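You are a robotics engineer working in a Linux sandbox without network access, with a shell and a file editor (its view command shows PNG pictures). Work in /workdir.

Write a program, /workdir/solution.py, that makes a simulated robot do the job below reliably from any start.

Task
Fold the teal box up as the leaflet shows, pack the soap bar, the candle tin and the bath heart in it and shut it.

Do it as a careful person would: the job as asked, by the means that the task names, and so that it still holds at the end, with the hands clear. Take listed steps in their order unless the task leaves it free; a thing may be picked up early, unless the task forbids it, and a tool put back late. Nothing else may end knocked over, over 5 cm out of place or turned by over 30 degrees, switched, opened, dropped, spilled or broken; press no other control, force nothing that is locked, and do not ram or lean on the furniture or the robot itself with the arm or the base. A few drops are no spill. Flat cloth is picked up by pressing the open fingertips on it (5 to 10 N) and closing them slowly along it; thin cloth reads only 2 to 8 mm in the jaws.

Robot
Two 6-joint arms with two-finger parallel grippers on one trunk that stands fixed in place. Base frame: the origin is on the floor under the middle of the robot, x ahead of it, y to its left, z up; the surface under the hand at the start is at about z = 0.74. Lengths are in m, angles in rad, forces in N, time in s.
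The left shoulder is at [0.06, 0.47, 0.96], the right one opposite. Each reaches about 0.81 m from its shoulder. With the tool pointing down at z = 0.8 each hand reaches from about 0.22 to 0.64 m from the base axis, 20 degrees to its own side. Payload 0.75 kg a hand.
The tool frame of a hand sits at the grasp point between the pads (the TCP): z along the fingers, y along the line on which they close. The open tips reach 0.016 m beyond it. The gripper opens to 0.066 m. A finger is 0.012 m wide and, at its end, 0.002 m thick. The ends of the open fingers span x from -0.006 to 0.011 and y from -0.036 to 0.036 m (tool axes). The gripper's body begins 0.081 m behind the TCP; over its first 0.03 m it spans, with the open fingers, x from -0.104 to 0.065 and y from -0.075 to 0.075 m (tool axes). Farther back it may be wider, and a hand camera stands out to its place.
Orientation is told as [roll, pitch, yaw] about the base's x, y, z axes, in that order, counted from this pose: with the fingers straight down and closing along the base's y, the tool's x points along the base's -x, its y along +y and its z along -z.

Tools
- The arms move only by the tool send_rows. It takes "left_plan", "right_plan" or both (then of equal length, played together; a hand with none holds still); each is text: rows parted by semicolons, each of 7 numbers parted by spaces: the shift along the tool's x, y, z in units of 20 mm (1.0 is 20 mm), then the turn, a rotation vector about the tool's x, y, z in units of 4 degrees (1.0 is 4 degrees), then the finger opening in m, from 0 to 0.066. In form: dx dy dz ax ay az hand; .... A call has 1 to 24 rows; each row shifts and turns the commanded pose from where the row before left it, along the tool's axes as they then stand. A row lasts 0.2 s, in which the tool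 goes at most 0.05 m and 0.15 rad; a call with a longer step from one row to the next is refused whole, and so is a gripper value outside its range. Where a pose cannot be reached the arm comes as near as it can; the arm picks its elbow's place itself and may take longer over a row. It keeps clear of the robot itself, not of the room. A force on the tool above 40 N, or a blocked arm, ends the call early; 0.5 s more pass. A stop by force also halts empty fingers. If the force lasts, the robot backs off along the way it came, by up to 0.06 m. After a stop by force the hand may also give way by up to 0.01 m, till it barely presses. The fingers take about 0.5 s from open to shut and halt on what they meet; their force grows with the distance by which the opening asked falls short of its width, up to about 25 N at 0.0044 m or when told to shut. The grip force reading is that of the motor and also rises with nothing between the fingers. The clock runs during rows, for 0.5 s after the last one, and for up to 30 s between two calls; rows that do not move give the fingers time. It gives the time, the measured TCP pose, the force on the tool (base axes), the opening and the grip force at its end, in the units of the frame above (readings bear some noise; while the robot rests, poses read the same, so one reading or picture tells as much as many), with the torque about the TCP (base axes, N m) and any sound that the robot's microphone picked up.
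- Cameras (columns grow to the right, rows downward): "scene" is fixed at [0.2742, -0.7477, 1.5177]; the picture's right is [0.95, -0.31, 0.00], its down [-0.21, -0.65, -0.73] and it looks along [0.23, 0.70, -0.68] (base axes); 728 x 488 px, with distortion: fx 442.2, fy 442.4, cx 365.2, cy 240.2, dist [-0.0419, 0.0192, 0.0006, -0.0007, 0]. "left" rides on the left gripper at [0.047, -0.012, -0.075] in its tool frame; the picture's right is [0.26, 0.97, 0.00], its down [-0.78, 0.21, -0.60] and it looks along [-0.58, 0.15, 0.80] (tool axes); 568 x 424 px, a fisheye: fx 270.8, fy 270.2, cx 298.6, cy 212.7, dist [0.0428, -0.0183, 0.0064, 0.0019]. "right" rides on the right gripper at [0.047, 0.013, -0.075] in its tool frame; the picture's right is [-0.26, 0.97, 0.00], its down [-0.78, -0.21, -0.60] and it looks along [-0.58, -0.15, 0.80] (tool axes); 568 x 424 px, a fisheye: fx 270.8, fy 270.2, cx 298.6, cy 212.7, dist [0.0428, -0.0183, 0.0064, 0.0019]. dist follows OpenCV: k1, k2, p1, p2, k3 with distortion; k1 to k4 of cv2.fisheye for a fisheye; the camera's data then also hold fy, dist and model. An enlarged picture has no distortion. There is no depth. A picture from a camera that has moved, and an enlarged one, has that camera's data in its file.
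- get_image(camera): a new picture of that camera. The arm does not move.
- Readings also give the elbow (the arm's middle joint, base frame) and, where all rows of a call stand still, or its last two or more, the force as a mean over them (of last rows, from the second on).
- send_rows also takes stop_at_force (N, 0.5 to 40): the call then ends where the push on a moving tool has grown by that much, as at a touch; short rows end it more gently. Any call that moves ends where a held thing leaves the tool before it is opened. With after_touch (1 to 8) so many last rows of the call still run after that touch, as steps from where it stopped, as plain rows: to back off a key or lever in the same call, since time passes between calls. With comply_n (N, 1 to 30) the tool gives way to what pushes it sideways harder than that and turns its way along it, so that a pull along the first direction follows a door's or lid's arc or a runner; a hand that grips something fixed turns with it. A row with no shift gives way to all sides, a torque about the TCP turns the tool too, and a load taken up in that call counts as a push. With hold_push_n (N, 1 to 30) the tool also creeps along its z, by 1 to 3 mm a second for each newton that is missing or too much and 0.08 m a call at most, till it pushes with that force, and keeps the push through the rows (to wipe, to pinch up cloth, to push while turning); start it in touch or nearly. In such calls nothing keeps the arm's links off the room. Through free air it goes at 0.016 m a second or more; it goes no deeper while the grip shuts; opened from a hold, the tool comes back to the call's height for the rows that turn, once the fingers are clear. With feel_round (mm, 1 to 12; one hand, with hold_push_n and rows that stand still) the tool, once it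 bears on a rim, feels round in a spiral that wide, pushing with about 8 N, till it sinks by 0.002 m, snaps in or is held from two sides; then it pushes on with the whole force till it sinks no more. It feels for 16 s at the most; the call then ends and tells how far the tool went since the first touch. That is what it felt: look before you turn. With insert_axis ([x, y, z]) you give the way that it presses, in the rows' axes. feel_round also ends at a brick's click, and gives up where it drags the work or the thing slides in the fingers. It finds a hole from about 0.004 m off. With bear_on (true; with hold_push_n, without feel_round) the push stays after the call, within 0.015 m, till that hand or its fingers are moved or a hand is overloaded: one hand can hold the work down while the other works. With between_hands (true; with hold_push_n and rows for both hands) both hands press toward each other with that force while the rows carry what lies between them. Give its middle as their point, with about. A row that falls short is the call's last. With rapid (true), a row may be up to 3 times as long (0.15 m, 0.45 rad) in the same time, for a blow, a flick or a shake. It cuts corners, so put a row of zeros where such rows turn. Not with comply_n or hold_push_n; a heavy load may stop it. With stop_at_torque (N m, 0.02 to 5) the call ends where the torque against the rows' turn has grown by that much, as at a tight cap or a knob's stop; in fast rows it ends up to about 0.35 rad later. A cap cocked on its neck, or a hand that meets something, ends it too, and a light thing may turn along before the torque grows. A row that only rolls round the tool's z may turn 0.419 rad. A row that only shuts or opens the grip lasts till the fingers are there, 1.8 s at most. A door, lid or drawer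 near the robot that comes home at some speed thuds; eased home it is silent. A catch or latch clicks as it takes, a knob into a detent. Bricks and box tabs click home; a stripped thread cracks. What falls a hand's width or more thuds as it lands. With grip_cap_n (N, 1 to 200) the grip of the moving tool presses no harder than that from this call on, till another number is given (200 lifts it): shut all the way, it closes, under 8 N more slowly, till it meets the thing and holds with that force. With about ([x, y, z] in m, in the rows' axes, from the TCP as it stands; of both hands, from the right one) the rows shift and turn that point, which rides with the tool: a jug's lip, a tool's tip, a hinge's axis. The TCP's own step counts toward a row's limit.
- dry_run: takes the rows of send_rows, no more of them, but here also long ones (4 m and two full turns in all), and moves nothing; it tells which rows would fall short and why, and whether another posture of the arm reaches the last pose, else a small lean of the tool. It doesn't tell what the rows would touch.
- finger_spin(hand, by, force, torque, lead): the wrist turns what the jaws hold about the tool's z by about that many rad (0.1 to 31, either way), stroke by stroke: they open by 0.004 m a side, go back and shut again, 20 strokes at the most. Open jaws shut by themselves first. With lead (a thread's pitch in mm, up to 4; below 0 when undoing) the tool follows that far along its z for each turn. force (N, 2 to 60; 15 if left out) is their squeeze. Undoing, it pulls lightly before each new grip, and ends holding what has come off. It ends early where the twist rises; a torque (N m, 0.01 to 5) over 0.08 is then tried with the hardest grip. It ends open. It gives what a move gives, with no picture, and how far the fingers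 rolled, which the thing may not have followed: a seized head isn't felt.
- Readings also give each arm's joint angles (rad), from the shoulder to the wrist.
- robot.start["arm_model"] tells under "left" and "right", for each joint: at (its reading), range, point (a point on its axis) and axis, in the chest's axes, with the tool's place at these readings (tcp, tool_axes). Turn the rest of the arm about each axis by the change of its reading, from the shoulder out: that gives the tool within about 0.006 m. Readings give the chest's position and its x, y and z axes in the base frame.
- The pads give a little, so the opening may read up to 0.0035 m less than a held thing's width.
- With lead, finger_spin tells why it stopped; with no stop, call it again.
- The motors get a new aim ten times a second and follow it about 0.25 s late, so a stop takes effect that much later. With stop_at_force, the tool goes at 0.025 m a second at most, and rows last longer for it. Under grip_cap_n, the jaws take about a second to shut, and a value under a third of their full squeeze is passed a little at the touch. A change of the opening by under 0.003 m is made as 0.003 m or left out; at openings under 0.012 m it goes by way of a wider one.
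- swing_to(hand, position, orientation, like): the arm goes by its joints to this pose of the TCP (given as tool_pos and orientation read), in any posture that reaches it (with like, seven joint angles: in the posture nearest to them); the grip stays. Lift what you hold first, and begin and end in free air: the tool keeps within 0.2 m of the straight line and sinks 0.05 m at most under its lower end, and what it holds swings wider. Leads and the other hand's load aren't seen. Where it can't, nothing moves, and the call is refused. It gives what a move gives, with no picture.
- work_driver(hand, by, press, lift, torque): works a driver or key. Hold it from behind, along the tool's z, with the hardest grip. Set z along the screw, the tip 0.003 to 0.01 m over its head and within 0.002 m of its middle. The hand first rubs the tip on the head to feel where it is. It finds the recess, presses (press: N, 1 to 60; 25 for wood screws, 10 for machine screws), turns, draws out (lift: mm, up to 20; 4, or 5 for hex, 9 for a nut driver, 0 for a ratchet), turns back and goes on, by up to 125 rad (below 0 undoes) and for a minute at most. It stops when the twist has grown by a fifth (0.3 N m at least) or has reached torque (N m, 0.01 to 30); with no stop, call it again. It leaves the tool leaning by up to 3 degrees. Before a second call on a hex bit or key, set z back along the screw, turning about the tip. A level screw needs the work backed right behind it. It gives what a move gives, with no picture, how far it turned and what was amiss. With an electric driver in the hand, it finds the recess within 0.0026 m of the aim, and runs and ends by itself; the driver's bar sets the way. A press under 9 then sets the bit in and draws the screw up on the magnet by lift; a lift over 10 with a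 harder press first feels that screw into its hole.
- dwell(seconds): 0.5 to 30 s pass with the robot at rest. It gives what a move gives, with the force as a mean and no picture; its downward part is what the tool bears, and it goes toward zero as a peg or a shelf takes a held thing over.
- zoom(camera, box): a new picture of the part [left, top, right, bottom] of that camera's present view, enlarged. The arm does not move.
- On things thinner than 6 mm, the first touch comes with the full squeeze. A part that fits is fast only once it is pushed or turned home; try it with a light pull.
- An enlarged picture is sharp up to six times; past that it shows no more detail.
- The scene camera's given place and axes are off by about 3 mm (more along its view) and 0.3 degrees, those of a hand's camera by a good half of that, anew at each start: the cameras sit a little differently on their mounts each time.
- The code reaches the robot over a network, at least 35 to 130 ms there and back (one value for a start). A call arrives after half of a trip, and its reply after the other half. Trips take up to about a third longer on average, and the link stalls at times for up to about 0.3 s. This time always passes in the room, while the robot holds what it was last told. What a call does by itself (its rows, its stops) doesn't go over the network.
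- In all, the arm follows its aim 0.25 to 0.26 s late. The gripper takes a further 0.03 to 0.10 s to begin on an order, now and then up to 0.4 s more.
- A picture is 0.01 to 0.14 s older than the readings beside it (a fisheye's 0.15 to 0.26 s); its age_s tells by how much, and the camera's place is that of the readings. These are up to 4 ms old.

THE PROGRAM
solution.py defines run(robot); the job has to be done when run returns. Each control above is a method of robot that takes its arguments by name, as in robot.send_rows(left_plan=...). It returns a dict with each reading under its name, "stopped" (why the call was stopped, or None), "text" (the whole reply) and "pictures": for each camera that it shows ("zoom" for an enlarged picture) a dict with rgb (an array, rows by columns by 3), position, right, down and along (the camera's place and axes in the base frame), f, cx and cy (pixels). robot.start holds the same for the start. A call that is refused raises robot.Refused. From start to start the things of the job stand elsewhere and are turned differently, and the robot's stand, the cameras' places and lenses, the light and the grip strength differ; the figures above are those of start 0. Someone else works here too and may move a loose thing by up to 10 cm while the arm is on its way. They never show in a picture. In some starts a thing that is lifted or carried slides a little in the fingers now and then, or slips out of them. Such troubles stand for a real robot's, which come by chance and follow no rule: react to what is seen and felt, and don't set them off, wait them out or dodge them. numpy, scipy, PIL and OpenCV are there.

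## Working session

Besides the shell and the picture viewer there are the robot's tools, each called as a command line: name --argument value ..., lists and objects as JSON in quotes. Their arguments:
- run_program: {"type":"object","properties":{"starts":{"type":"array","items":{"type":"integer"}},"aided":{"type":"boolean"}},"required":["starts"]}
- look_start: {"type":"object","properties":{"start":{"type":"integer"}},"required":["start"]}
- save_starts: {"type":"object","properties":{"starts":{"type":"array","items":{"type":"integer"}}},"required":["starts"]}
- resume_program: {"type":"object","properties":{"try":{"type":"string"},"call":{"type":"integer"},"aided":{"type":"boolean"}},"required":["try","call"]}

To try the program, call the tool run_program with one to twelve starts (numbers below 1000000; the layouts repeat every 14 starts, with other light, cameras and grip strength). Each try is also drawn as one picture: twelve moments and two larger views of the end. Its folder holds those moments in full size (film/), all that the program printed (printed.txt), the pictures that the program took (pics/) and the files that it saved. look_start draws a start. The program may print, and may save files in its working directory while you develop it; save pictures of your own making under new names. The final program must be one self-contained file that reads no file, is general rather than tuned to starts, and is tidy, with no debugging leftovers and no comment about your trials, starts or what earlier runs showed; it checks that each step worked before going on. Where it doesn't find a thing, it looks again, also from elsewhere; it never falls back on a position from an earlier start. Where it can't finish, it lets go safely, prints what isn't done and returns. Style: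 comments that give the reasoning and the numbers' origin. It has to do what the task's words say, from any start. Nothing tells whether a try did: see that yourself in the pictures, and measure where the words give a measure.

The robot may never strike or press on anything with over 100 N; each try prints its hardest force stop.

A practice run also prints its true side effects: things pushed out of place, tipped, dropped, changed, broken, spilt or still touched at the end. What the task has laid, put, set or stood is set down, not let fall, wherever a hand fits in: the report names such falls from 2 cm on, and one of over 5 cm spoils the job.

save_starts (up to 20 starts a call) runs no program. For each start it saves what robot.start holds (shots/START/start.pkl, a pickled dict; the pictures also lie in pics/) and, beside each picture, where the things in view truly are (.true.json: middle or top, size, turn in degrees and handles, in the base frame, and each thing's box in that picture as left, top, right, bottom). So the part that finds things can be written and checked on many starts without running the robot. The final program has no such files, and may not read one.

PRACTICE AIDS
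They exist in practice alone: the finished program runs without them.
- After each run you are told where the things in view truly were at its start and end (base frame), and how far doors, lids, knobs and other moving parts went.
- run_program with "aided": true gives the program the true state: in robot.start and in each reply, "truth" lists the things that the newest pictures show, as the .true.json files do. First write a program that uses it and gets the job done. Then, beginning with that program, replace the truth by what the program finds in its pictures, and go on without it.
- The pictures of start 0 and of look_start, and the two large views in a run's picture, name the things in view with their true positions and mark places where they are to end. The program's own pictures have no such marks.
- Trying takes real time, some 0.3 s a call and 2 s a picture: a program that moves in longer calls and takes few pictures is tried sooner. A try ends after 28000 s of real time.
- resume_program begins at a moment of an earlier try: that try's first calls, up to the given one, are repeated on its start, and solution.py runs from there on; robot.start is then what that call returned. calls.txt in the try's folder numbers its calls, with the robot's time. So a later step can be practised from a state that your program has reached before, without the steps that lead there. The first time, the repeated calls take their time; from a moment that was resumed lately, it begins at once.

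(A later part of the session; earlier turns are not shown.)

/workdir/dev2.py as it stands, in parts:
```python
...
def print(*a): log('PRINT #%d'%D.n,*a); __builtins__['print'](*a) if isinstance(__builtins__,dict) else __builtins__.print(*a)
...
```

View /workdir/pics/s.png

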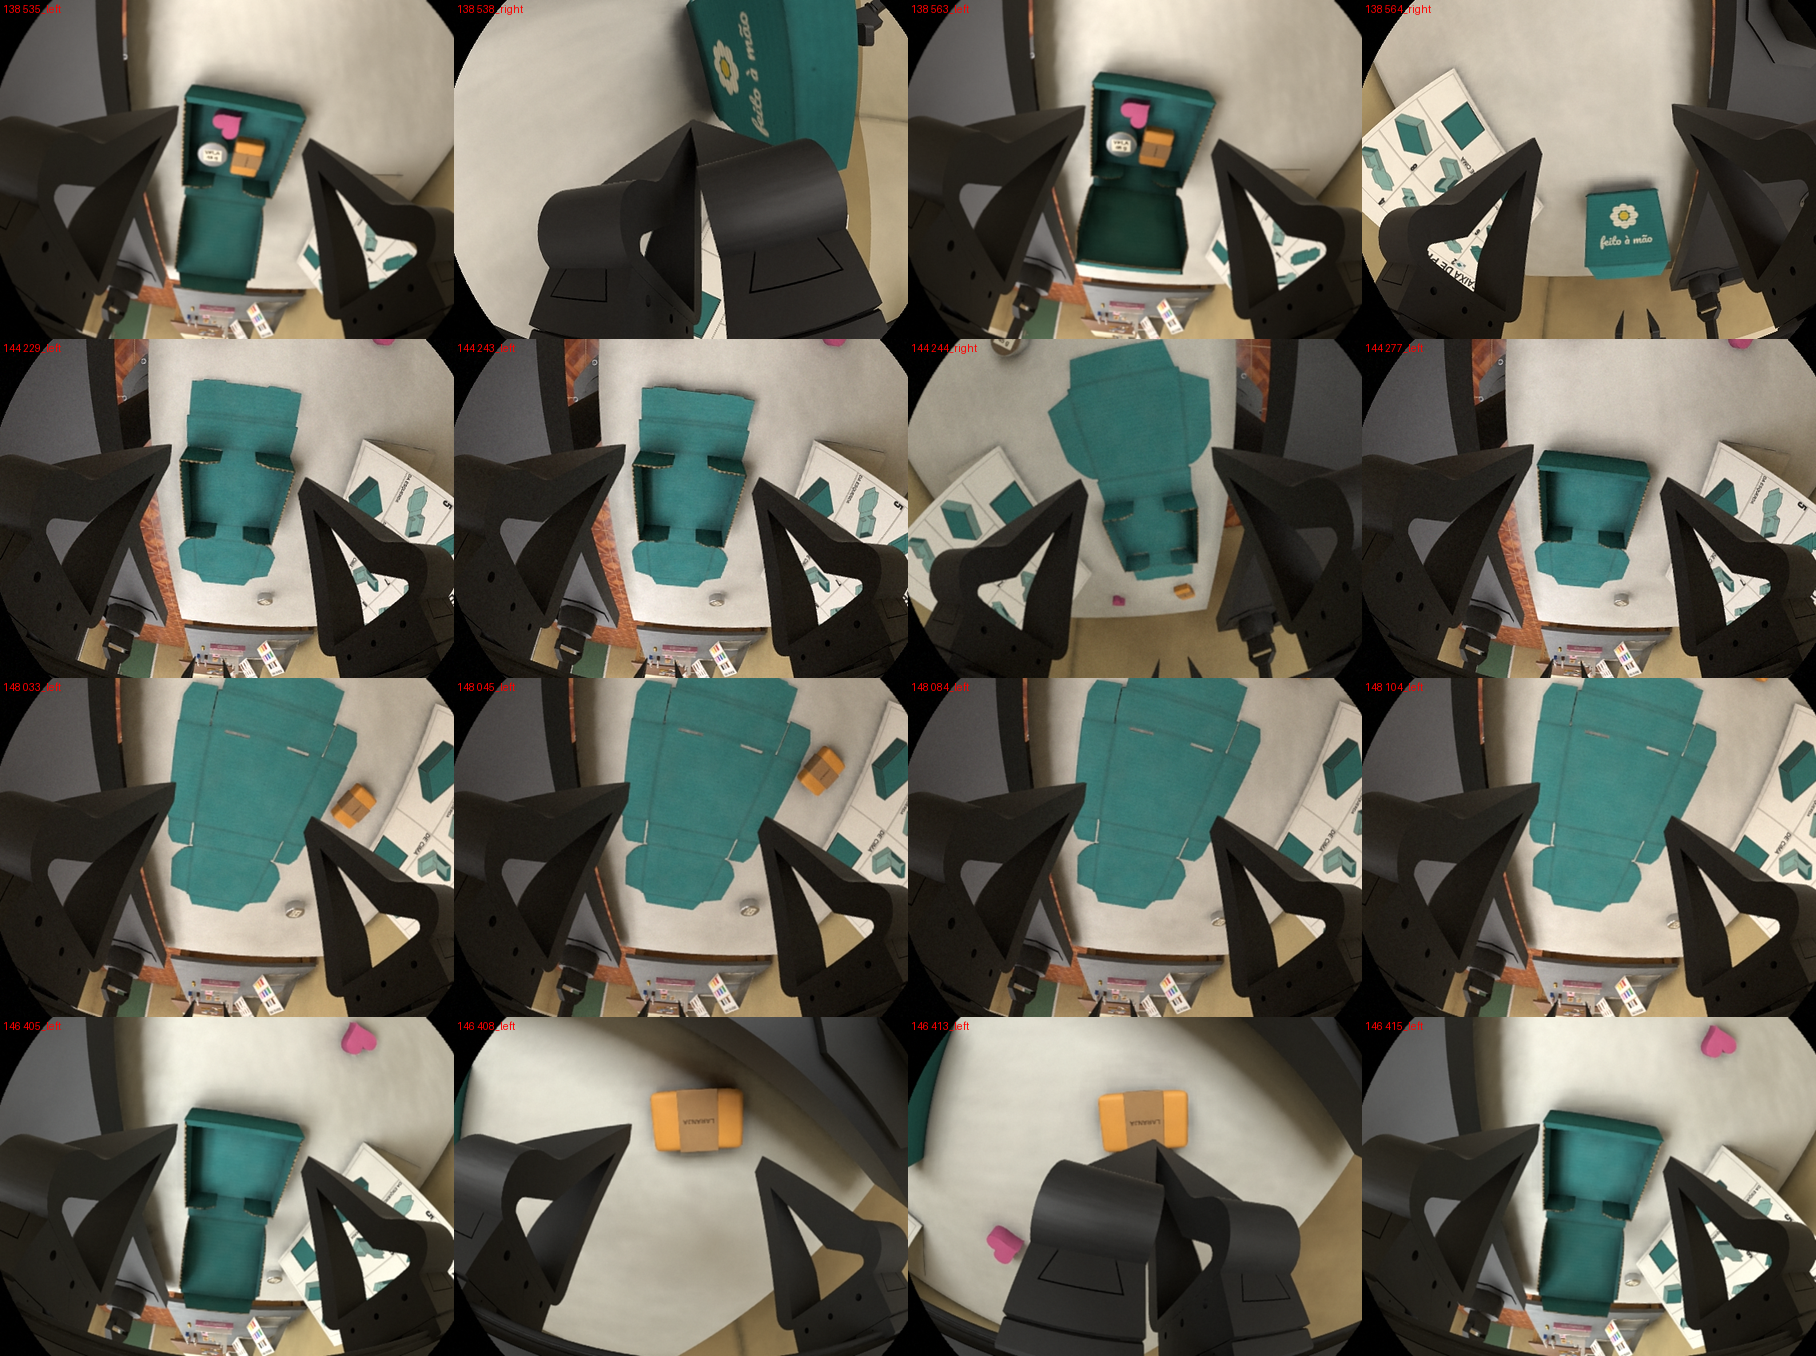

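```bash
cd /workdir; sed -n 1848,2052p solution.py; sed -n 379,462p solution.py
```

```text
    def astride(self, flip, lid, flap, depth, gap=0.052):
        """One fingertip on the lid, the other on the flap, `depth` mm from its crease."""
        box = self.box.folded(back=90, lid=lid, flap=flap)
        on_flap, along_lid = box.at('flap', 0, 315.6 + depth, -1.5), -box.axes('lid')[:, 1]
        to_lid = box.at('lid', 0, 315.6, -1.5) - on_flap
        to_lid -= along_lid * (to_lid @ along_lid)
        line = unit(to_lid + along_lid * np.sqrt(gap ** 2 - to_lid @ to_lid))
        push = box.axes('flap')[:, 2] * 3 * (flap > 80)
        return tip_at(on_flap, closing(line, 0, flip), gap, line).pushing(on_flap, push)

    def shut(self):
        """Bring the lid down and tuck the flap in, which then holds it by springing against the front wall.

        The flap clears that wall only when bent past 100 degrees. Pushing it so would open the back wall, so the lid
        hand backs that while the other takes the lid's front corner between its jaws.
        """
        hand, helper = self.lid_hand, self.front_hand
        ahead, flap = self.box.crease('front')[1], self.box['flap']
        steps = [(62, flap - 25, 33, 0.062), (68, flap - 10, 33, 0.056), (70, flap, 33), (70, max(85, flap), 33),
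                 (71, 106, 32), (75, 106, 28), (80, 104, 22)]
        pushes, lid = self.rising(self.box.lid_angle - 5, 150), self.box['lid']
        if lid > 28:
            # A lid that has been down before would put its wings on the ears, unless the back wall is pushed up first.
            pushes = [(back, lid, 135) for back in np.linspace(self.box['back'] - 12, 90, 6)]
            pushes += np.linspace((90, lid, 148), (90, 60, 215), 6).tolist()
        choice, clamp = self.push_lid(pushes, (90, -90))
        self.box = self.box.folded(back=90, lid=58)
        self.expected = {'back': 88, 'lid': 92, 'flap': 88}
        self.rig.move({helper: [clamp.above(0.012), clamp.moved(UP * 0.04 + ahead * 0.07)]}, learn=False)
        flip = self.best(helper, [Option(0, [self.astride(flip, *step) for step in steps], flip) for flip in (1, -1)],
                         touch=PANELS)
        path = [self.astride(flip, *step) for step in steps]
        self.travel({helper: path[0].above(0.035)})
        self.rig.move({helper: path[0]}, speed=0.05)
        backstop = self.behind_lid(choice, [(90, 52, 130)])[0]
        self.rig.move({hand: [self.arms[hand].goal().moved(UP * 0.015 - ahead * 0.02),
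                              backstop.moved(UP * 0.045 - ahead * 0.03), backstop.moved(-ahead * 0.015)]}, learn=False)
        self.rig.move({hand: backstop}, speed=0.04, rest=1)
        for part in (path[1:3], path[3:5], path[5:6], path[6:]):
            self.rig.move({helper: part}, speed=0.04, rest=3)
        self.press_home(np.sign(path[0].R[:, 1] @ -ahead))
        self.rig.move({hand: backstop.moved(-ahead * 0.03)}, learn=False)

    def level(self, flip, height=0., force=0):
        """With one fingertip on the front wall's top, the other cannot press the lid in deeper than level."""
        ahead, wall = self.box.crease('front')[1], self.box.at('floor', 0, -87, 53)
        pose = tip_at(wall + UP * height, closing(-ahead, 0, flip), 0.052, -ahead)
        return pose.pushing(wall - ahead * 0.052, -UP * force)

    def press_home(self, flip=None):
        """Press the lid level, and hold it there while its creases settle."""
        hand = self.front_hand
        if flip is None:
            flip = self.best(hand, [Option(0, [self.level(flip)], flip) for flip in (1, -1)], touch=PANELS)
            self.approach({hand: self.level(flip, 0.07)})
            self.rig.move({hand: self.level(flip, 0.035)})
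        self.expected = {'back': 88, 'lid': 92, 'flap': 88}
        self.rig.move({hand: self.level(flip, 0.005, 4)}, speed=0.04, rest=3)
        if self.arms[hand].lag() < 0.015:     # or else something is in the way, which more force would only crush
            self.rig.move({hand: self.level(flip, 0, 15)}, speed=0.04, rest=3)
            self.rig.wait(12)
        self.box = self.box.folded(self.expected)
        # A lid that does not hold springs up, so the hand leaves it away from the hinge.
        tool, ahead = self.arms[hand].tool(), self.box.crease('front')[1]
        self.rig.move({hand: [tool.above(0.025), tool.moved((UP + ahead) * 0.07)]}, speed=0.15, learn=False)

    # ------------------------------------------------------------ the gifts

    def plan_carry(self, name, found, place, line, hands=HANDS):
        """Cost, hand and poses to take a gift and to put it at a place, there closing along `line` if one is given."""
        gift, plans = GIFTS[name], []

        def grip(point, along, lean, flip, gap):
            R = closing(along, lean, flip)
            return tip_at(point + UP * (GRIP_HEIGHT + corner_drop(R)), R, gap)

        hands = [hand for hand in hands if found.point[1] * SIGN[hand] > -0.1] or hands
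        for hand, taken, lean, flip in itertools.product(hands, found.lines, range(-24, 25, 8), (1, -1)):
            for laid in [taken] if line is None else [line, -line]:
                take = grip(found.point, taken, lean, flip, OPEN)
                put = grip(place, laid, lean, flip, gift.width + 0.008)
                # Once over the gift, the hand had better not turn round.
                dislike = abs(lean) / 60 + 0.3 * take.apart(self.arms[hand].goal())[1] * self.hovers(hand, found.point)
                plans.append((self.cost(hand, Option(dislike, [take, put], None), touch=(name,),
                                        avoid=[self.arms[other(hand)].goal()]), hand, take, put))
        return min(plans, key=lambda plan: plan[0])

    def hovers(self, hand, point):
        return np.linalg.norm(self.arms[hand].goal().p - point) < 0.17

    def sight(self, hand, name, pose):
        """Look at a gift from over a pose. Gives the view, and whether the gift lay where it was believed to."""
        self.travel({hand: pose.opened(OPEN).above(TABLE + 0.11 - pose.p[2])})
        view, believed = self.picture(hand), self.gifts.pop(name).point
        seen = find_gift(view, name, believed)
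        if seen is None:
            raise Trouble(f'the {name} is not where it was')
        self.gifts[name] = seen
        return view, np.linalg.norm(seen.point - believed) < 0.015

    def better_spot(self, name, place, line, cost):
        """A spot close by to which a gift can be slid, and from which it is much easier to carry; or None."""
        found, half = self.gifts[name], GIFTS[name].width / 2
        for far in (0.04, 0.07, 0.1):
            ways = [found.point + far * np.r_[cos_sin(angle), 0] for angle in range(0, 360, 30)]
            plans = [(self.plan_carry(name, found._replace(point=spot), place, line)[0], spot) for spot in ways
                     if self.is_free(name, spot, half - GIFTS[name].radius)
                     and self.from_gifts((spot + found.point) / 2, (name,)) > half]
            lowest, spot = min(plans, key=lambda plan: plan[0], default=(cost, None))
            if lowest < min(cost - 1, 1 + 20 * far):
                return spot
        return None

    def in_tray(self, name):
        return np.abs(self.box.local(self.gifts[name].point)).max() < 85

    def drag(self, name, spot):
        """Slide a gift with a fingertip on its top, which reaches further than jaws that have to be square to it."""
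        start = np.r_[self.gifts[name].point[:2], spot[2]]
        hand = 'left' if start[1] > 0 else 'right'

        def path(R):
            tops = np.linspace(start, spot, 4) + UP * (GIFTS[name].height + corner_drop(R))
            return [tip_at(top, R).pushing(top, -UP * 5) for top in tops]

        # Close by the base plate the fingers have to lean back towards the robot.
        ways = finger_ways(hand, spot, range(-30, 51, 10))
        if self.in_tray(name):     # the camera, on the tool's x, sees a gift by a wall only from the inside
            ways = [(dislike + 0.8 * (1 - R[:, 0] @ unit(spot - start)), R) for dislike, R in ways]
        R = self.best(hand, [Option(dislike, path(R)[::3], R) for dislike, R in ways], touch=(name,))
        if self.sight(hand, name, path(R)[0])[1]:
            start[:2] = self.gifts[name].point[:2]
            self.rig.move({hand: path(R)[0].above(0.03)}, rest=2)
            self.rig.move({hand: path(R)[0].above(0.003)})
            self.rig.move({hand: path(R)[:1] + path(R)}, speed=0.04, rest=1)
            self.let_up(hand)
            self.gifts[name] = find_gift(self.picture(hand), name, spot) or self.gifts[name]._replace(point=spot)

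    def grips(self, hand, name):
        return self.arms[hand].width > 0.7 * GIFTS[name].width and self.arms[hand].squeeze > 3

    def carry(self, name, place, line=None):
        cost, hand, take, put = self.plan_carry(name, self.gifts[name], place, line)
        spot = self.better_spot(name, place, line, cost) if cost > 1.8 else None
        if spot is not None:
            return self.drag(name, spot)
        arm = self.arms[hand]
        for _ in range(4):
            view, still = self.sight(hand, name, take)
            if line is not None:
                self.check_box(view, 0.014)
            cost, _, take, put = self.plan_carry(name, self.gifts[name], place, line, [hand])
            if still:
                break
        self.travel({hand: take.above(0.07)})
        self.rig.move({hand: take.above(0.033)})
        # Only a little way at first, so that a finger that lands on the gift does not press hard.
        for height, allowed in ((GIFTS[name].height - 0.013, 0.005), (0, 0.008)):
            self.rig.move({hand: take.above(height)}, speed=0.06, learn=False)
            if arm.tool().p[2] > take.p[2] + height + allowed:
                raise Trouble(f'a finger came down on the {name}')
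        self.rig.move({hand: take.opened(0)}, rest=6, cap=GENTLE, learn=False)
        if not self.grips(hand, name):
            raise Trouble(f'the jaws missed the {name}')
        del self.gifts[name]
        try:
            self.set_down(hand, name, put, line is not None)
        except Trouble:
            if self.grips(hand, name):
                self.set_down(hand, name, take, False)
            raise
        # The picture has the last word, as a gift may have slid in the fingers.
        self.gifts[name] = find_gift(self.picture(hand), name, place) or Find(place, [put.R[:, 1]], 1.)

    def set_down(self, hand, name, put, check_box):
        """Bring the held gift to a pose, just over the height of the walls, lower it until it stands and let go."""
        def check():
            if not self.grips(hand, name):
                raise Trouble(f'the {name} slipped out of the fingers')

        arm, put = self.arms[hand], put.opened(0)
        self.rig.move({hand: arm.goal().above(max(0, put.p[2] + 0.075 - arm.goal().p[2]))}, learn=False, carrying=True)
        check()
        self.travel({hand: put.above(0.075)}, GIFTS[name].radius)
        check()
        if check_box:
            view = self.picture(hand)
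            view.hide(arm.tip(), GIFTS[name])
            self.check_box(view, 0.014)
            # The gift may have slid in the fingers, so look for it as if it stood on the table.
            foot = np.r_[arm.tip()[:2], TABLE]
            view.camera = view.camera.above(TABLE + GRIP_HEIGHT + corner_drop(put.R) - arm.tip()[2])
            seen = find_gift(view, name, foot)
            if seen and np.linalg.norm(seen.point - foot) < 0.025:
                put = put.moved((foot - seen.point) / 2)     # half, since a gift that has only tipped looks shifted too
                self.rig.move({hand: put.above(0.07)}, carrying=True)
        self.rig.move({hand: put.above(0.01)}, carrying=True)
        self.rig.move({hand: put.above(0.001)}, speed=0.03, rest=1, learn=False, carrying=True)
        check()
        self.rig.move({hand: put.opened(arm.width + 0.008)}, rest=2, cap=FULL, learn=False)
        self.let_up(hand)


# ---------------------------------------------------------------- the job

class Rig:
    """The robot, addressed in the true base frame."""

    def __init__(self, robot):
        self.robot = robot
        self.arms = {hand: Arm(robot.start, hand) for hand in HANDS}
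        self.scene_error = np.zeros(6)
        self.clicks = 0

    def call(self, tool, **arguments):
        try:
            reply = getattr(self.robot, tool)(**arguments)
        except self.robot.Refused as refusal:
            raise Trouble(f'{tool} was refused: {refusal}') from refusal
        self.clicks += sum(line.count('click') for line in reply['text'].split('\n') if line.startswith('heard'))
        if tool != 'get_image':
            for arm in self.arms.values():
                arm.read(reply)
        return reply

    def wait(self, seconds):
        self.call('dwell', seconds=seconds)

    def move(self, paths, speed=0.1, spin=0.55, rest=0, learn=True, cap=None, carrying=False):
        """Play a pose or a list of poses for each hand, together, then `rest` rows that stand still.

        A hand that is left out keeps its push. With `learn`, hands that end free and unloaded update their sag.
        """
        paths = {**{hand: arm.goal() for hand, arm in self.arms.items() if arm.row.load.any()}, **paths}
        paths = {hand: [path] if isinstance(path, Pose) else path for hand, path in paths.items()}
        poses = {hand: [self.arms[hand].goal()] for hand in paths}
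        for leg in range(max(map(len, paths.values()))):
            ends = {hand: (poses[hand][-1], path[min(leg, len(path) - 1)]) for hand, path in paths.items()}
            count = pieces_needed(ends.values(), speed * 0.2, spin * 0.2)
            for hand, (a, b) in ends.items():
                poses[hand] += [a.towards(b, (k + 1) / count) for k in range(count)]
        arms = [self.arms[hand] for hand in paths]
        todo = list(zip(*(arm.rows(poses[arm.hand][1:] + poses[arm.hand][-1:] * rest) for arm in arms)))
        while todo:
            before = [arm.q for arm in arms]
            todo = self.send(arms, todo, cap, carrying)
        for arm, q in zip(arms, before):
            if learn and not arm.row.load.any():
                # A joint that hardly moved may just be stuck in its friction, so its error counts less.
                gain = np.where(np.abs(arm.q - q) > 0.002, 0.6, 0.4)
                arm.sag = np.clip(arm.sag + gain * (arm.row.aim - arm.q), -0.03, 0.03)

    def send(self, arms, todo, cap, carrying):
        """Send as many of the rows as one call takes; gives back the others."""
        split, last = [], [arm.row for arm in arms]
        for rows in todo:
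            # The lead jumps where a joint turns round, which may take a row over its limits of 0.05 m and 0.15 rad.
            count = pieces_needed([(a.command, b.command) for a, b in zip(last, rows)], 0.048, 0.145)
            split += [[b._replace(command=a.command.towards(b.command, (k + 1) / count).opened(b.command.gap))
                       for a, b in zip(last, rows)] for k in range(count)]
            last = rows
        size = int(np.ceil(len(split) / np.ceil(len(split) / 24)))
        plans = {f'{arm.hand}_plan': arm.plan_text(list(rows)) for arm, rows in zip(arms, zip(*split[:size]))}
        reply = self.call('send_rows', **plans, **({'grip_cap_n': cap} if cap else {}))
        for arm, row in zip(arms, split[size - 1]):
            arm.row = row
        stop = reply['stopped'] or ('a pose is out of reach' if 'out of reach' in reply['text'] else None)
        if not stop:
            return split[size:]
        where = re.search(r'row (\d+)', stop)
        if 'left the tool' in stop and where and not carrying:
            # Card that slides off a finger stops the call like a lost load; go on from that row.
            for arm in self.arms.values():
                arm.row = arm.row._replace(command=arm.reading.opened(arm.row.command.gap))
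            return split[min(int(where.group(1)), size - 1):]
        for arm in self.arms.values():
            arm.halt(arm.row.command.gap if carrying else arm.width)
        raise Trouble(stop)

    def picture(self, name):
        picture = self.call('get_image', camera=name)['pictures'][name]
        return View(name, picture, self.arms.get(name)).posed(self)


# ---------------------------------------------------------------- pictures

# The outline of a shut finger in the tool's axes, as the hand's camera shows it.
FINGER_CORNERS = np.array([[-3, 0, 16], [10, 3, 16], [20, 28, -28], [-24, 0, -64], [-24, 45, -64], [22, 0, -78],
                           [22, 45, -78]]) / 1000
```

```bash
cd /workdir; python3 - <<'E'
from PIL import Image, ImageDraw
import glob
rows=[(144,['447_left','455_left','460_left','464_left']),(148,['037_left','043_left','050_left','065_left']),(148,['073_right','086_right','088_left','102_left'])]
W=Image.new('RGB',(4*454,3*339))
for i,(s,ns) in enumerate(rows):
    for j,n in enumerate(ns):
        im=Image.open(f'runs/081_start{s}/pics/{n}.png').convert('RGB').resize((454,339),Image.LANCZOS)
        ImageDraw.Draw(im).text((3,3),f'{s} {n}',fill='red')
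        W.paste(im,(j*454,i*339))
W.save('pics/s.png')
im=Image.open('runs/081_start139/pics/000_scene.png');print(im.size)
E
ls runs/002_start8/pics runs/003_start8/pics | head -40; ls -la pics; ls runs/ | wc -l; ls -d runs/001* exp/*
```

```text
(728, 488)
total 15804
drwxr-xr-x  2 agent agent    4096 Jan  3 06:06 .
drwxr-xr-x 14 agent agent    4096 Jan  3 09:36 ..
-rw-r--r--  1 agent agent  296473 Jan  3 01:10 a.png
-rw-r--r--  1 agent agent  647493 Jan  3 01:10 b.png
-rw-r--r--  1 agent agent  953510 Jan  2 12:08 f0left.png
-rw-r--r--  1 agent agent  956191 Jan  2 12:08 f0right.png
-rw-r--r--  1 agent agent 1196123 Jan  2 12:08 f0scene.png
-rw-r--r--  1 agent agent 1108323 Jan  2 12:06 m0.png
-rw-r--r--  1 agent agent 1447177 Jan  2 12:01 m1.png
-rw-r--r--  1 agent agent  967032 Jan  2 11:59 m2.png
-rw-r--r--  1 agent agent  845105 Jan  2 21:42 o0112.png
-rw-r--r--  1 agent agent  842710 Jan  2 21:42 o0186.png
-rw-r--r--  1 agent agent  833175 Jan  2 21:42 o0455.png
-rw-r--r--  1 agent agent 1174307 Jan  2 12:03 o2.png
-rw-r--r--  1 agent agent 2287628 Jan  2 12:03 ortho.png
-rw-r--r--  1 agent agent 2585436 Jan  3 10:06 s.png
156
exp/e1.py
exp/e2.py
exp/e3.py
exp/e3b.py
exp/e4.py
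exp/e5.py
exp/e6.py
exp/e7.py
exp/e8.py
exp/e9.py
exp/f1.py
exp/f2.py
exp/f3.py
exp/f4.py
exp/f5.py
exp/f6.py
exp/f7.py
exp/f8.py
exp/g1.py
exp/g2.py
exp/g3.py
exp/g4.py
exp/g5.py
exp/g6.py
exp/h1.py
exp/h2.py
exp/h3.pyls: cannot access 'runs/002_start8/pics': No such file or directory
ls: cannot access 'runs/003_start8/pics': No such file or directory
ls: cannot access 'runs/001*': No such file or directory
```

View /workdir/pics/s.png

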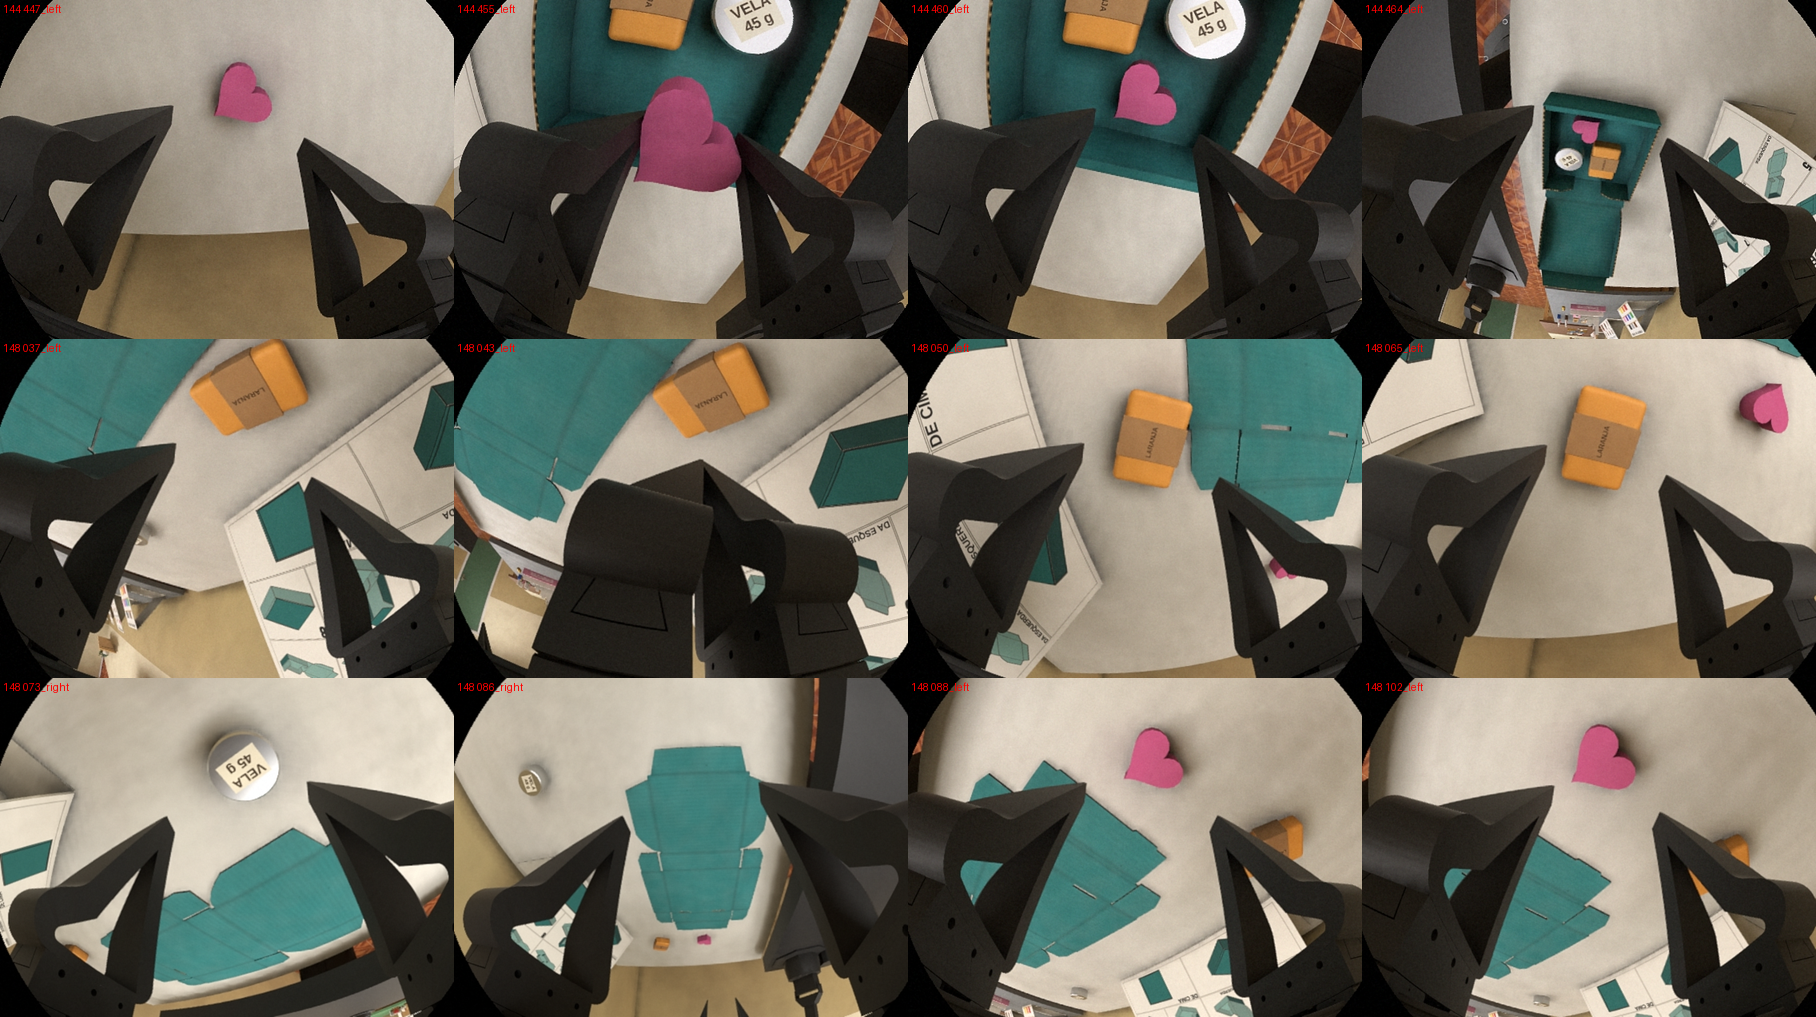

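```bash
cd /workdir; ls runs/080_start$(ls runs | grep ^080 | head -1 | sed 's/.*start//') | grep -v "^v[0-9]" ; for f in runs/0{69,7?,80}_start*/printed.txt; do if grep -q "force on the tool" $f; then echo == $f; grep -B4 "force on the tool" $f | cut -c1-220; fi; done
```

```text
calls.txt
cp0026.pkl
cp0033.pkl
cp0052.pkl
cp0072.pkl
cp0082.pkl
cp0092.pkl
cp0104.pkl
cp0116.pkl
cp0132.pkl
cp0142.pkl
cp0152.pkl
cp0164.pkl
cp0181.pkl
cp0196.pkl
cp0211.pkl
cp0226.pkl
cp0241.pkl
cp0254.pkl
cp0282.pkl
cp0294.pkl
cp0307.pkl
cp0319.pkl
cp0331.pkl
cp0344.pkl
cp0357.pkl
cp0370.pkl
cp0384.pkl
cp0398.pkl
cp0419.pkl
cp0438.pkl
cp0460.pkl
film
film.png
log.txt
moves.txt
pics
printed.txt
solution.py
== runs/069_start115/printed.txt
Backing off: stopped in row 1 (left hand): the force on the tool passed its limit at 45 N (the readings are from after the stop); the commanded pose is now the measured one.
== runs/069_start137/printed.txt
Backing off: the box is not where it was.
Backing off: the box is not where it was.
Backing off: stopped in row 2 (left hand): the force on the tool passed its limit at 46 N (the readings are from after the stop); the commanded pose is now the measured one.
Backing off: the box is not where it was.
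Backing off: the box is not where it was.
Backing off: the box is not where it was.
Backing off: the box is not where it was.
Backing off: stopped in row 4 (right hand): the force on the tool passed its limit at 40 N (the readings are from after the stop); the commanded pose is now the measured one.
== runs/077_start119/printed.txt
Backing off: stopped in row 1 (left hand): the held thing left the tool; the commanded pose is now the measured one.
Backing off: the box is not where it was.
Backing off: the bath heart is not where it was.
Backing off: the bath heart is not where it was.
Backing off: stopped in row 2 (left hand): the force on the tool passed its limit at 55 N (the readings are from after the stop); the commanded pose is now the measured one.
== runs/080_start129/printed.txt
Backing off: stopped in row 3 (left hand): the force on the tool passed its limit at 41 N (the readings are from after the stop); the commanded pose is now the measured one.
```

```bash
cd /workdir; python3 - <<'E'
from PIL import Image
im=Image.open('runs/081_start139/film/'+sorted(__import__('os').listdir('runs/081_start139/film'))[0]);print(im.size)
import glob
W=Image.new('RGB',(1456,976))
for i,s in enumerate([139,145,185,138]):
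    p=sorted(glob.glob(f'runs/081_start{s}/pics/*scene.png'))[0]
    W.paste(Image.open(p).convert('RGB').resize((728,488)),((i%2)*728,(i//2)*488))
W.save('pics/s.png')
E
```

```text
(640, 400)
```

View /workdir/pics/s.png

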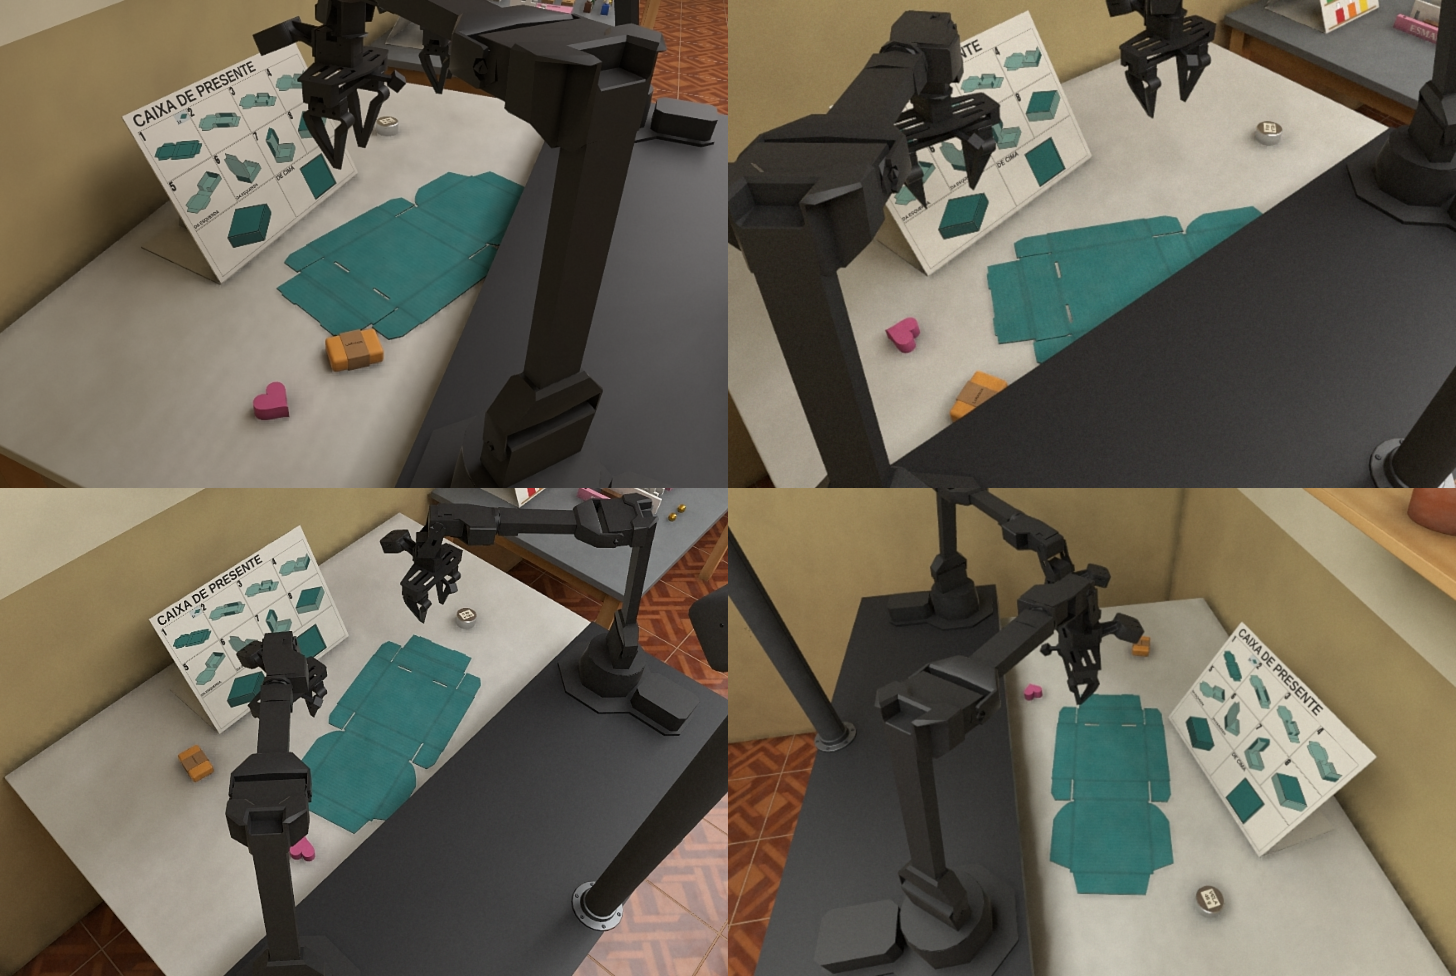

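```bash
cd /workdir; sed -n 120,262p solution.py; sed -n 924,972p solution.py
```

```text
        offset = offset - R[:, 1] * np.sign(R[:, 1] @ pad) * gap / 2
    return Pose(point - offset, R, gap)


def corner_drop(R, pad=None):
    """How far the lowest corner of a leaning finger end (about 10 by 2 mm) lies under the point placed by tip_at."""
    across = abs(R[2, 1]) if pad is None else max(0, R[2, 1] * np.sign(R[:, 1] @ pad))
    return 0.0052 * abs(R[2, 0]) + 0.0017 * across


# ---------------------------------------------------------------- the box

HALF = 0.0015     # half the thickness of the board


class Panel(NamedTuple):
    parent: str
    crease: np.ndarray     # a point on the crease that joins it to its parent
    axis: np.ndarray       # it folds up about this direction
    outline: np.ndarray


def blank_panels():
    """The die-cut blank, measured in enlarged pictures: u across (+u is side 'R'), v from the front to the lid."""
    def mirrored(points):
        return [(-u, v) for u, v in points[::-1]]

    def add(name, parent, crease, outward, points):
        panels[name] = Panel(parent, np.r_[crease, 0] / 1000, np.cross(np.r_[outward, 0], UP),
                             np.c_[points, np.zeros(len(points))] / 1000)

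    panels = {}
    for name, parent, v, half in (
            ('floor', None, 0, [(86.5, -91.5), (86.5, 91.5)]),
            ('front', 'floor', -91.5, [(87.5, -142.6), (87.5, -91.5)]),
            ('top', 'front', -142.6, [(83.5, -149.3), (83.5, -142.6)]),
            ('inner', 'top', -149.3,
             [(29.5, -197.3), (32, -200.3), (62, -200.3), (64.8, -197.3), (80.2, -197.3), (83.3, -149.3)]),
            ('back', 'floor', 91.5, [(86.3, 91.5), (86.3, 142.6)]),
            ('lid', 'back', 142.6, [(81.9, 142.6), (81.9, 315.6)]),
            ('flap', 'lid', 315.6, [(76.5, 315.6), (64.8, 357.6)])):
        add(name, parent, (0, v), (0, np.sign(v)), half + mirrored(half))
    for sign, side, arrange in ((1, 'R', list), (-1, 'L', mirrored)):
        add('side' + side, 'floor', (86.5 * sign, 0), (sign, 0),
            arrange([(86.5, -88.3), (136.8, -88.3), (136.8, 88.3), (86.5, 88.3)]))
        add('front ear' + side, 'side' + side, (112 * sign, -88.3), (0, -1),
            arrange([(89.7, -146.8), (124.9, -146.8), (134.8, -127.3), (134.8, -88.3), (89.7, -88.3)]))
        add('back ear' + side, 'side' + side, (112 * sign, 88.3), (0, 1),
            arrange([(89.7, 88.3), (134.8, 88.3), (134.8, 126), (124.9, 146), (89.7, 146)]))
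        add('wing' + side, 'lid', (81.9 * sign, 229), (sign, 0),
            arrange([(81.9, 148.3), (90.3, 150.6), (98.8, 156.3), (107.3, 165.7), (115.8, 179), (124.2, 195.4),
                     (124.2, 291.2), (81.9, 308)]))
    return panels


PANELS = blank_panels()
PANEL_LOW = np.array([panel.outline.min(0) for panel in PANELS.values()])
PANEL_HIGH = np.array([panel.outline.max(0) for panel in PANELS.values()])


class Box:
    """The floor's place on the table (x, y, yaw in rad) and the creases' angles (0 flat, 90 folded)."""

    def __init__(self, pose, angles=()):
        self.pose = np.array(pose, float)
        self.angles = {**dict.fromkeys(PANELS, 0.), **dict(angles)}
        self.frames = {'floor': (np.r_[self.pose[:2], TABLE + HALF], turn(UP * self.pose[2]))}
        for name, panel in PANELS.items():
            if panel.parent:
                origin, R = self.frames[panel.parent]
                fold = turn(panel.axis * np.radians(self.angles[name]))
                self.frames[name] = origin + R @ (panel.crease - fold @ panel.crease), R @ fold

    def __getitem__(self, name):
        return self.angles[name]

    def folded(self, angles=(), **more):
        return Box(self.pose, {**self.angles, **dict(angles), **more})

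    def placed(self, pose):
        return Box(pose, self.angles)

    def at(self, name, u, v, w=0.):
        """The point of a panel that lies at (u, v) on the flat blank, w mm towards the inside from mid-board."""
        origin, R = self.frames[name]
        return origin + R @ [u, v, w] / 1000

    def axes(self, name):
        return self.frames[name][1]

    @property
    def lid_angle(self):
        """Between the lid and the table."""
        return self['back'] + self['lid']

    def local(self, point):
        """(u, v) in mm of a point over the table."""
        return ((np.r_[point[:2], 0] - self.frames['floor'][0]) @ self.axes('floor'))[:2] * 1000

    def crease(self, name, along=0.):
        """A point `along` mm on a panel's crease, and there the parent's outward direction and inner normal."""
        panel = PANELS[name]
        origin, R = self.frames[panel.parent]
        return origin + R @ (panel.crease + np.abs(panel.axis) * along / 1000), R @ np.cross(UP, panel.axis), R[:, 2]

    def corners(self):
        return np.vstack([origin + PANELS[name].outline @ R.T for name, (origin, R) in self.frames.items()])

    def distance(self, points, leave_out=()):
        """From each point to the nearest panel, taken as its bounding rectangle."""
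        nearest = np.full(points.shape[:-1], 1.)
        for (name, (origin, R)), low, high in zip(self.frames.items(), PANEL_LOW, PANEL_HIGH):
            if name not in leave_out:
                local = (points - origin) @ R
                nearest = np.minimum(nearest, np.linalg.norm(local - np.clip(local, low, high), axis=-1))
        return nearest


def depth_of(name):
    """From a panel's crease to its far edge."""
    panel = PANELS[name]
    return ((panel.outline - panel.crease) @ np.cross(UP, panel.axis)).max()


def rim_pieces(length):
    """The outlines in pieces: start, end, outward direction, panel number, and whether the piece is a cut edge."""
    pieces = []
    for number, (name, panel) in enumerate(PANELS.items()):
        creases = [p for p in PANELS.values() if p.parent == name or (p is panel and p.parent)]
        for a, b in zip(panel.outline, np.roll(panel.outline, -1, 0)):
            cut = not any(np.abs(np.cross([a - p.crease, b - p.crease], p.axis)).max() < 1e-4 for p in creases)
            points = np.linspace(a, b, int(np.linalg.norm(b - a) / length) + 2)
            pieces += [(p, q, np.cross(unit(b - a), UP), number, cut) for p, q in zip(points, points[1:])]
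    return [np.array(column) for column in zip(*pieces)]


# ---------------------------------------------------------------- the arms

JOINTS = [0, 1, 3, 4, 5, 6]     # the third of the seven joint readings never moves
# Measured on the arms: how far each joint stops short of its aim by friction, and its stiffness in N m / rad.
FRICTION = np.radians([0.30, 0.55, 0.50, 0.20, 0.15, 0.30])
STIFFNESS = np.array([78., 240, 245, 42, 75, 20])

class Leaflet:
    """A card on an easel, 0.42 by 0.3 m, that leans back by 28 degrees; given by the middle of its lower edge."""
    SIZE = np.array([0.21, 0.3])

    def __init__(self, x, y, yaw):
        self.foot = np.array([x, y, TABLE])
        c, s = cos_sin(28)
        self.axes = turn(UP * yaw) @ np.array([[0, 1, 0], [s, 0, c], [-c, 0, s]]).T     # along, up the card, out of it

    def points(self, along, up):
        return self.foot + np.multiply.outer(along, self.axes[:, 0]) + np.multiply.outer(up, self.axes[:, 1])

    def tiles(self):
        """The card with 3 cm to spare sideways, in small pieces, since a part of it may lie behind a camera."""
        grid = self.points(*np.meshgrid(np.linspace(-0.24, 0.24, 13), np.linspace(0, 0.315, 9)))
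        return np.stack([grid[:-1, :-1], grid[:-1, 1:], grid[1:, 1:], grid[1:, :-1]], 2).reshape(-1, 4, 3)

    def distance(self, points):
        local = (points - self.foot) @ self.axes
        local[..., 0] = np.abs(local[..., 0])
        return np.linalg.norm(np.maximum(local - np.r_[self.SIZE + 0.01, 0], 0), axis=-1)


def find_leaflet(views, box):
    """The leaflet's drawings are teal too: find the leaning plane on which they coincide in all the views."""
    maps = []
    for view in views:
        free = view.known * (1 - cv2.dilate(silhouette(view, box).astype(np.uint8), disc(8)))
        maps.append((cv2.GaussianBlur(view.teal, (0, 0), 1.5) * free, free))
    along, up = np.meshgrid(np.arange(-0.4, 0.4, 0.008), np.arange(0.01, 0.3, 0.008))

    def agreement(x, yaw):
        points = Leaflet(x, 0, yaw).points(along, up)
        teal, free = np.sum([[sample(image, view.project(points)) for image in pair]
                             for view, pair in zip(views, maps)], 0)
        # Pairs of views that both show teal at a point count for the plane, pairs that differ against it.
        return (teal * np.maximum(teal - 0.7, 0) - 0.5 * teal * (free - teal)), points

    x, yaw = 0.64, 0.
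    for reach, places, twist, turns in ((0.2, 21, 0.35, 11), (0.02, 7, 0.05, 3)):
        planes = itertools.product(x + np.linspace(-reach, reach, places), yaw + np.linspace(-twist, twist, turns))
        x, yaw = max(planes, key=lambda plane: agreement(*plane)[0].sum())
    score, points = agreement(x, yaw)
    if (score > 0.5).sum() < 40:
        return None
    middle = Leaflet(x, 0, yaw).points(np.percentile(along[score > 0.5], [2, 98]).mean(), 0.)
    return Leaflet(*middle[:2], yaw)
```

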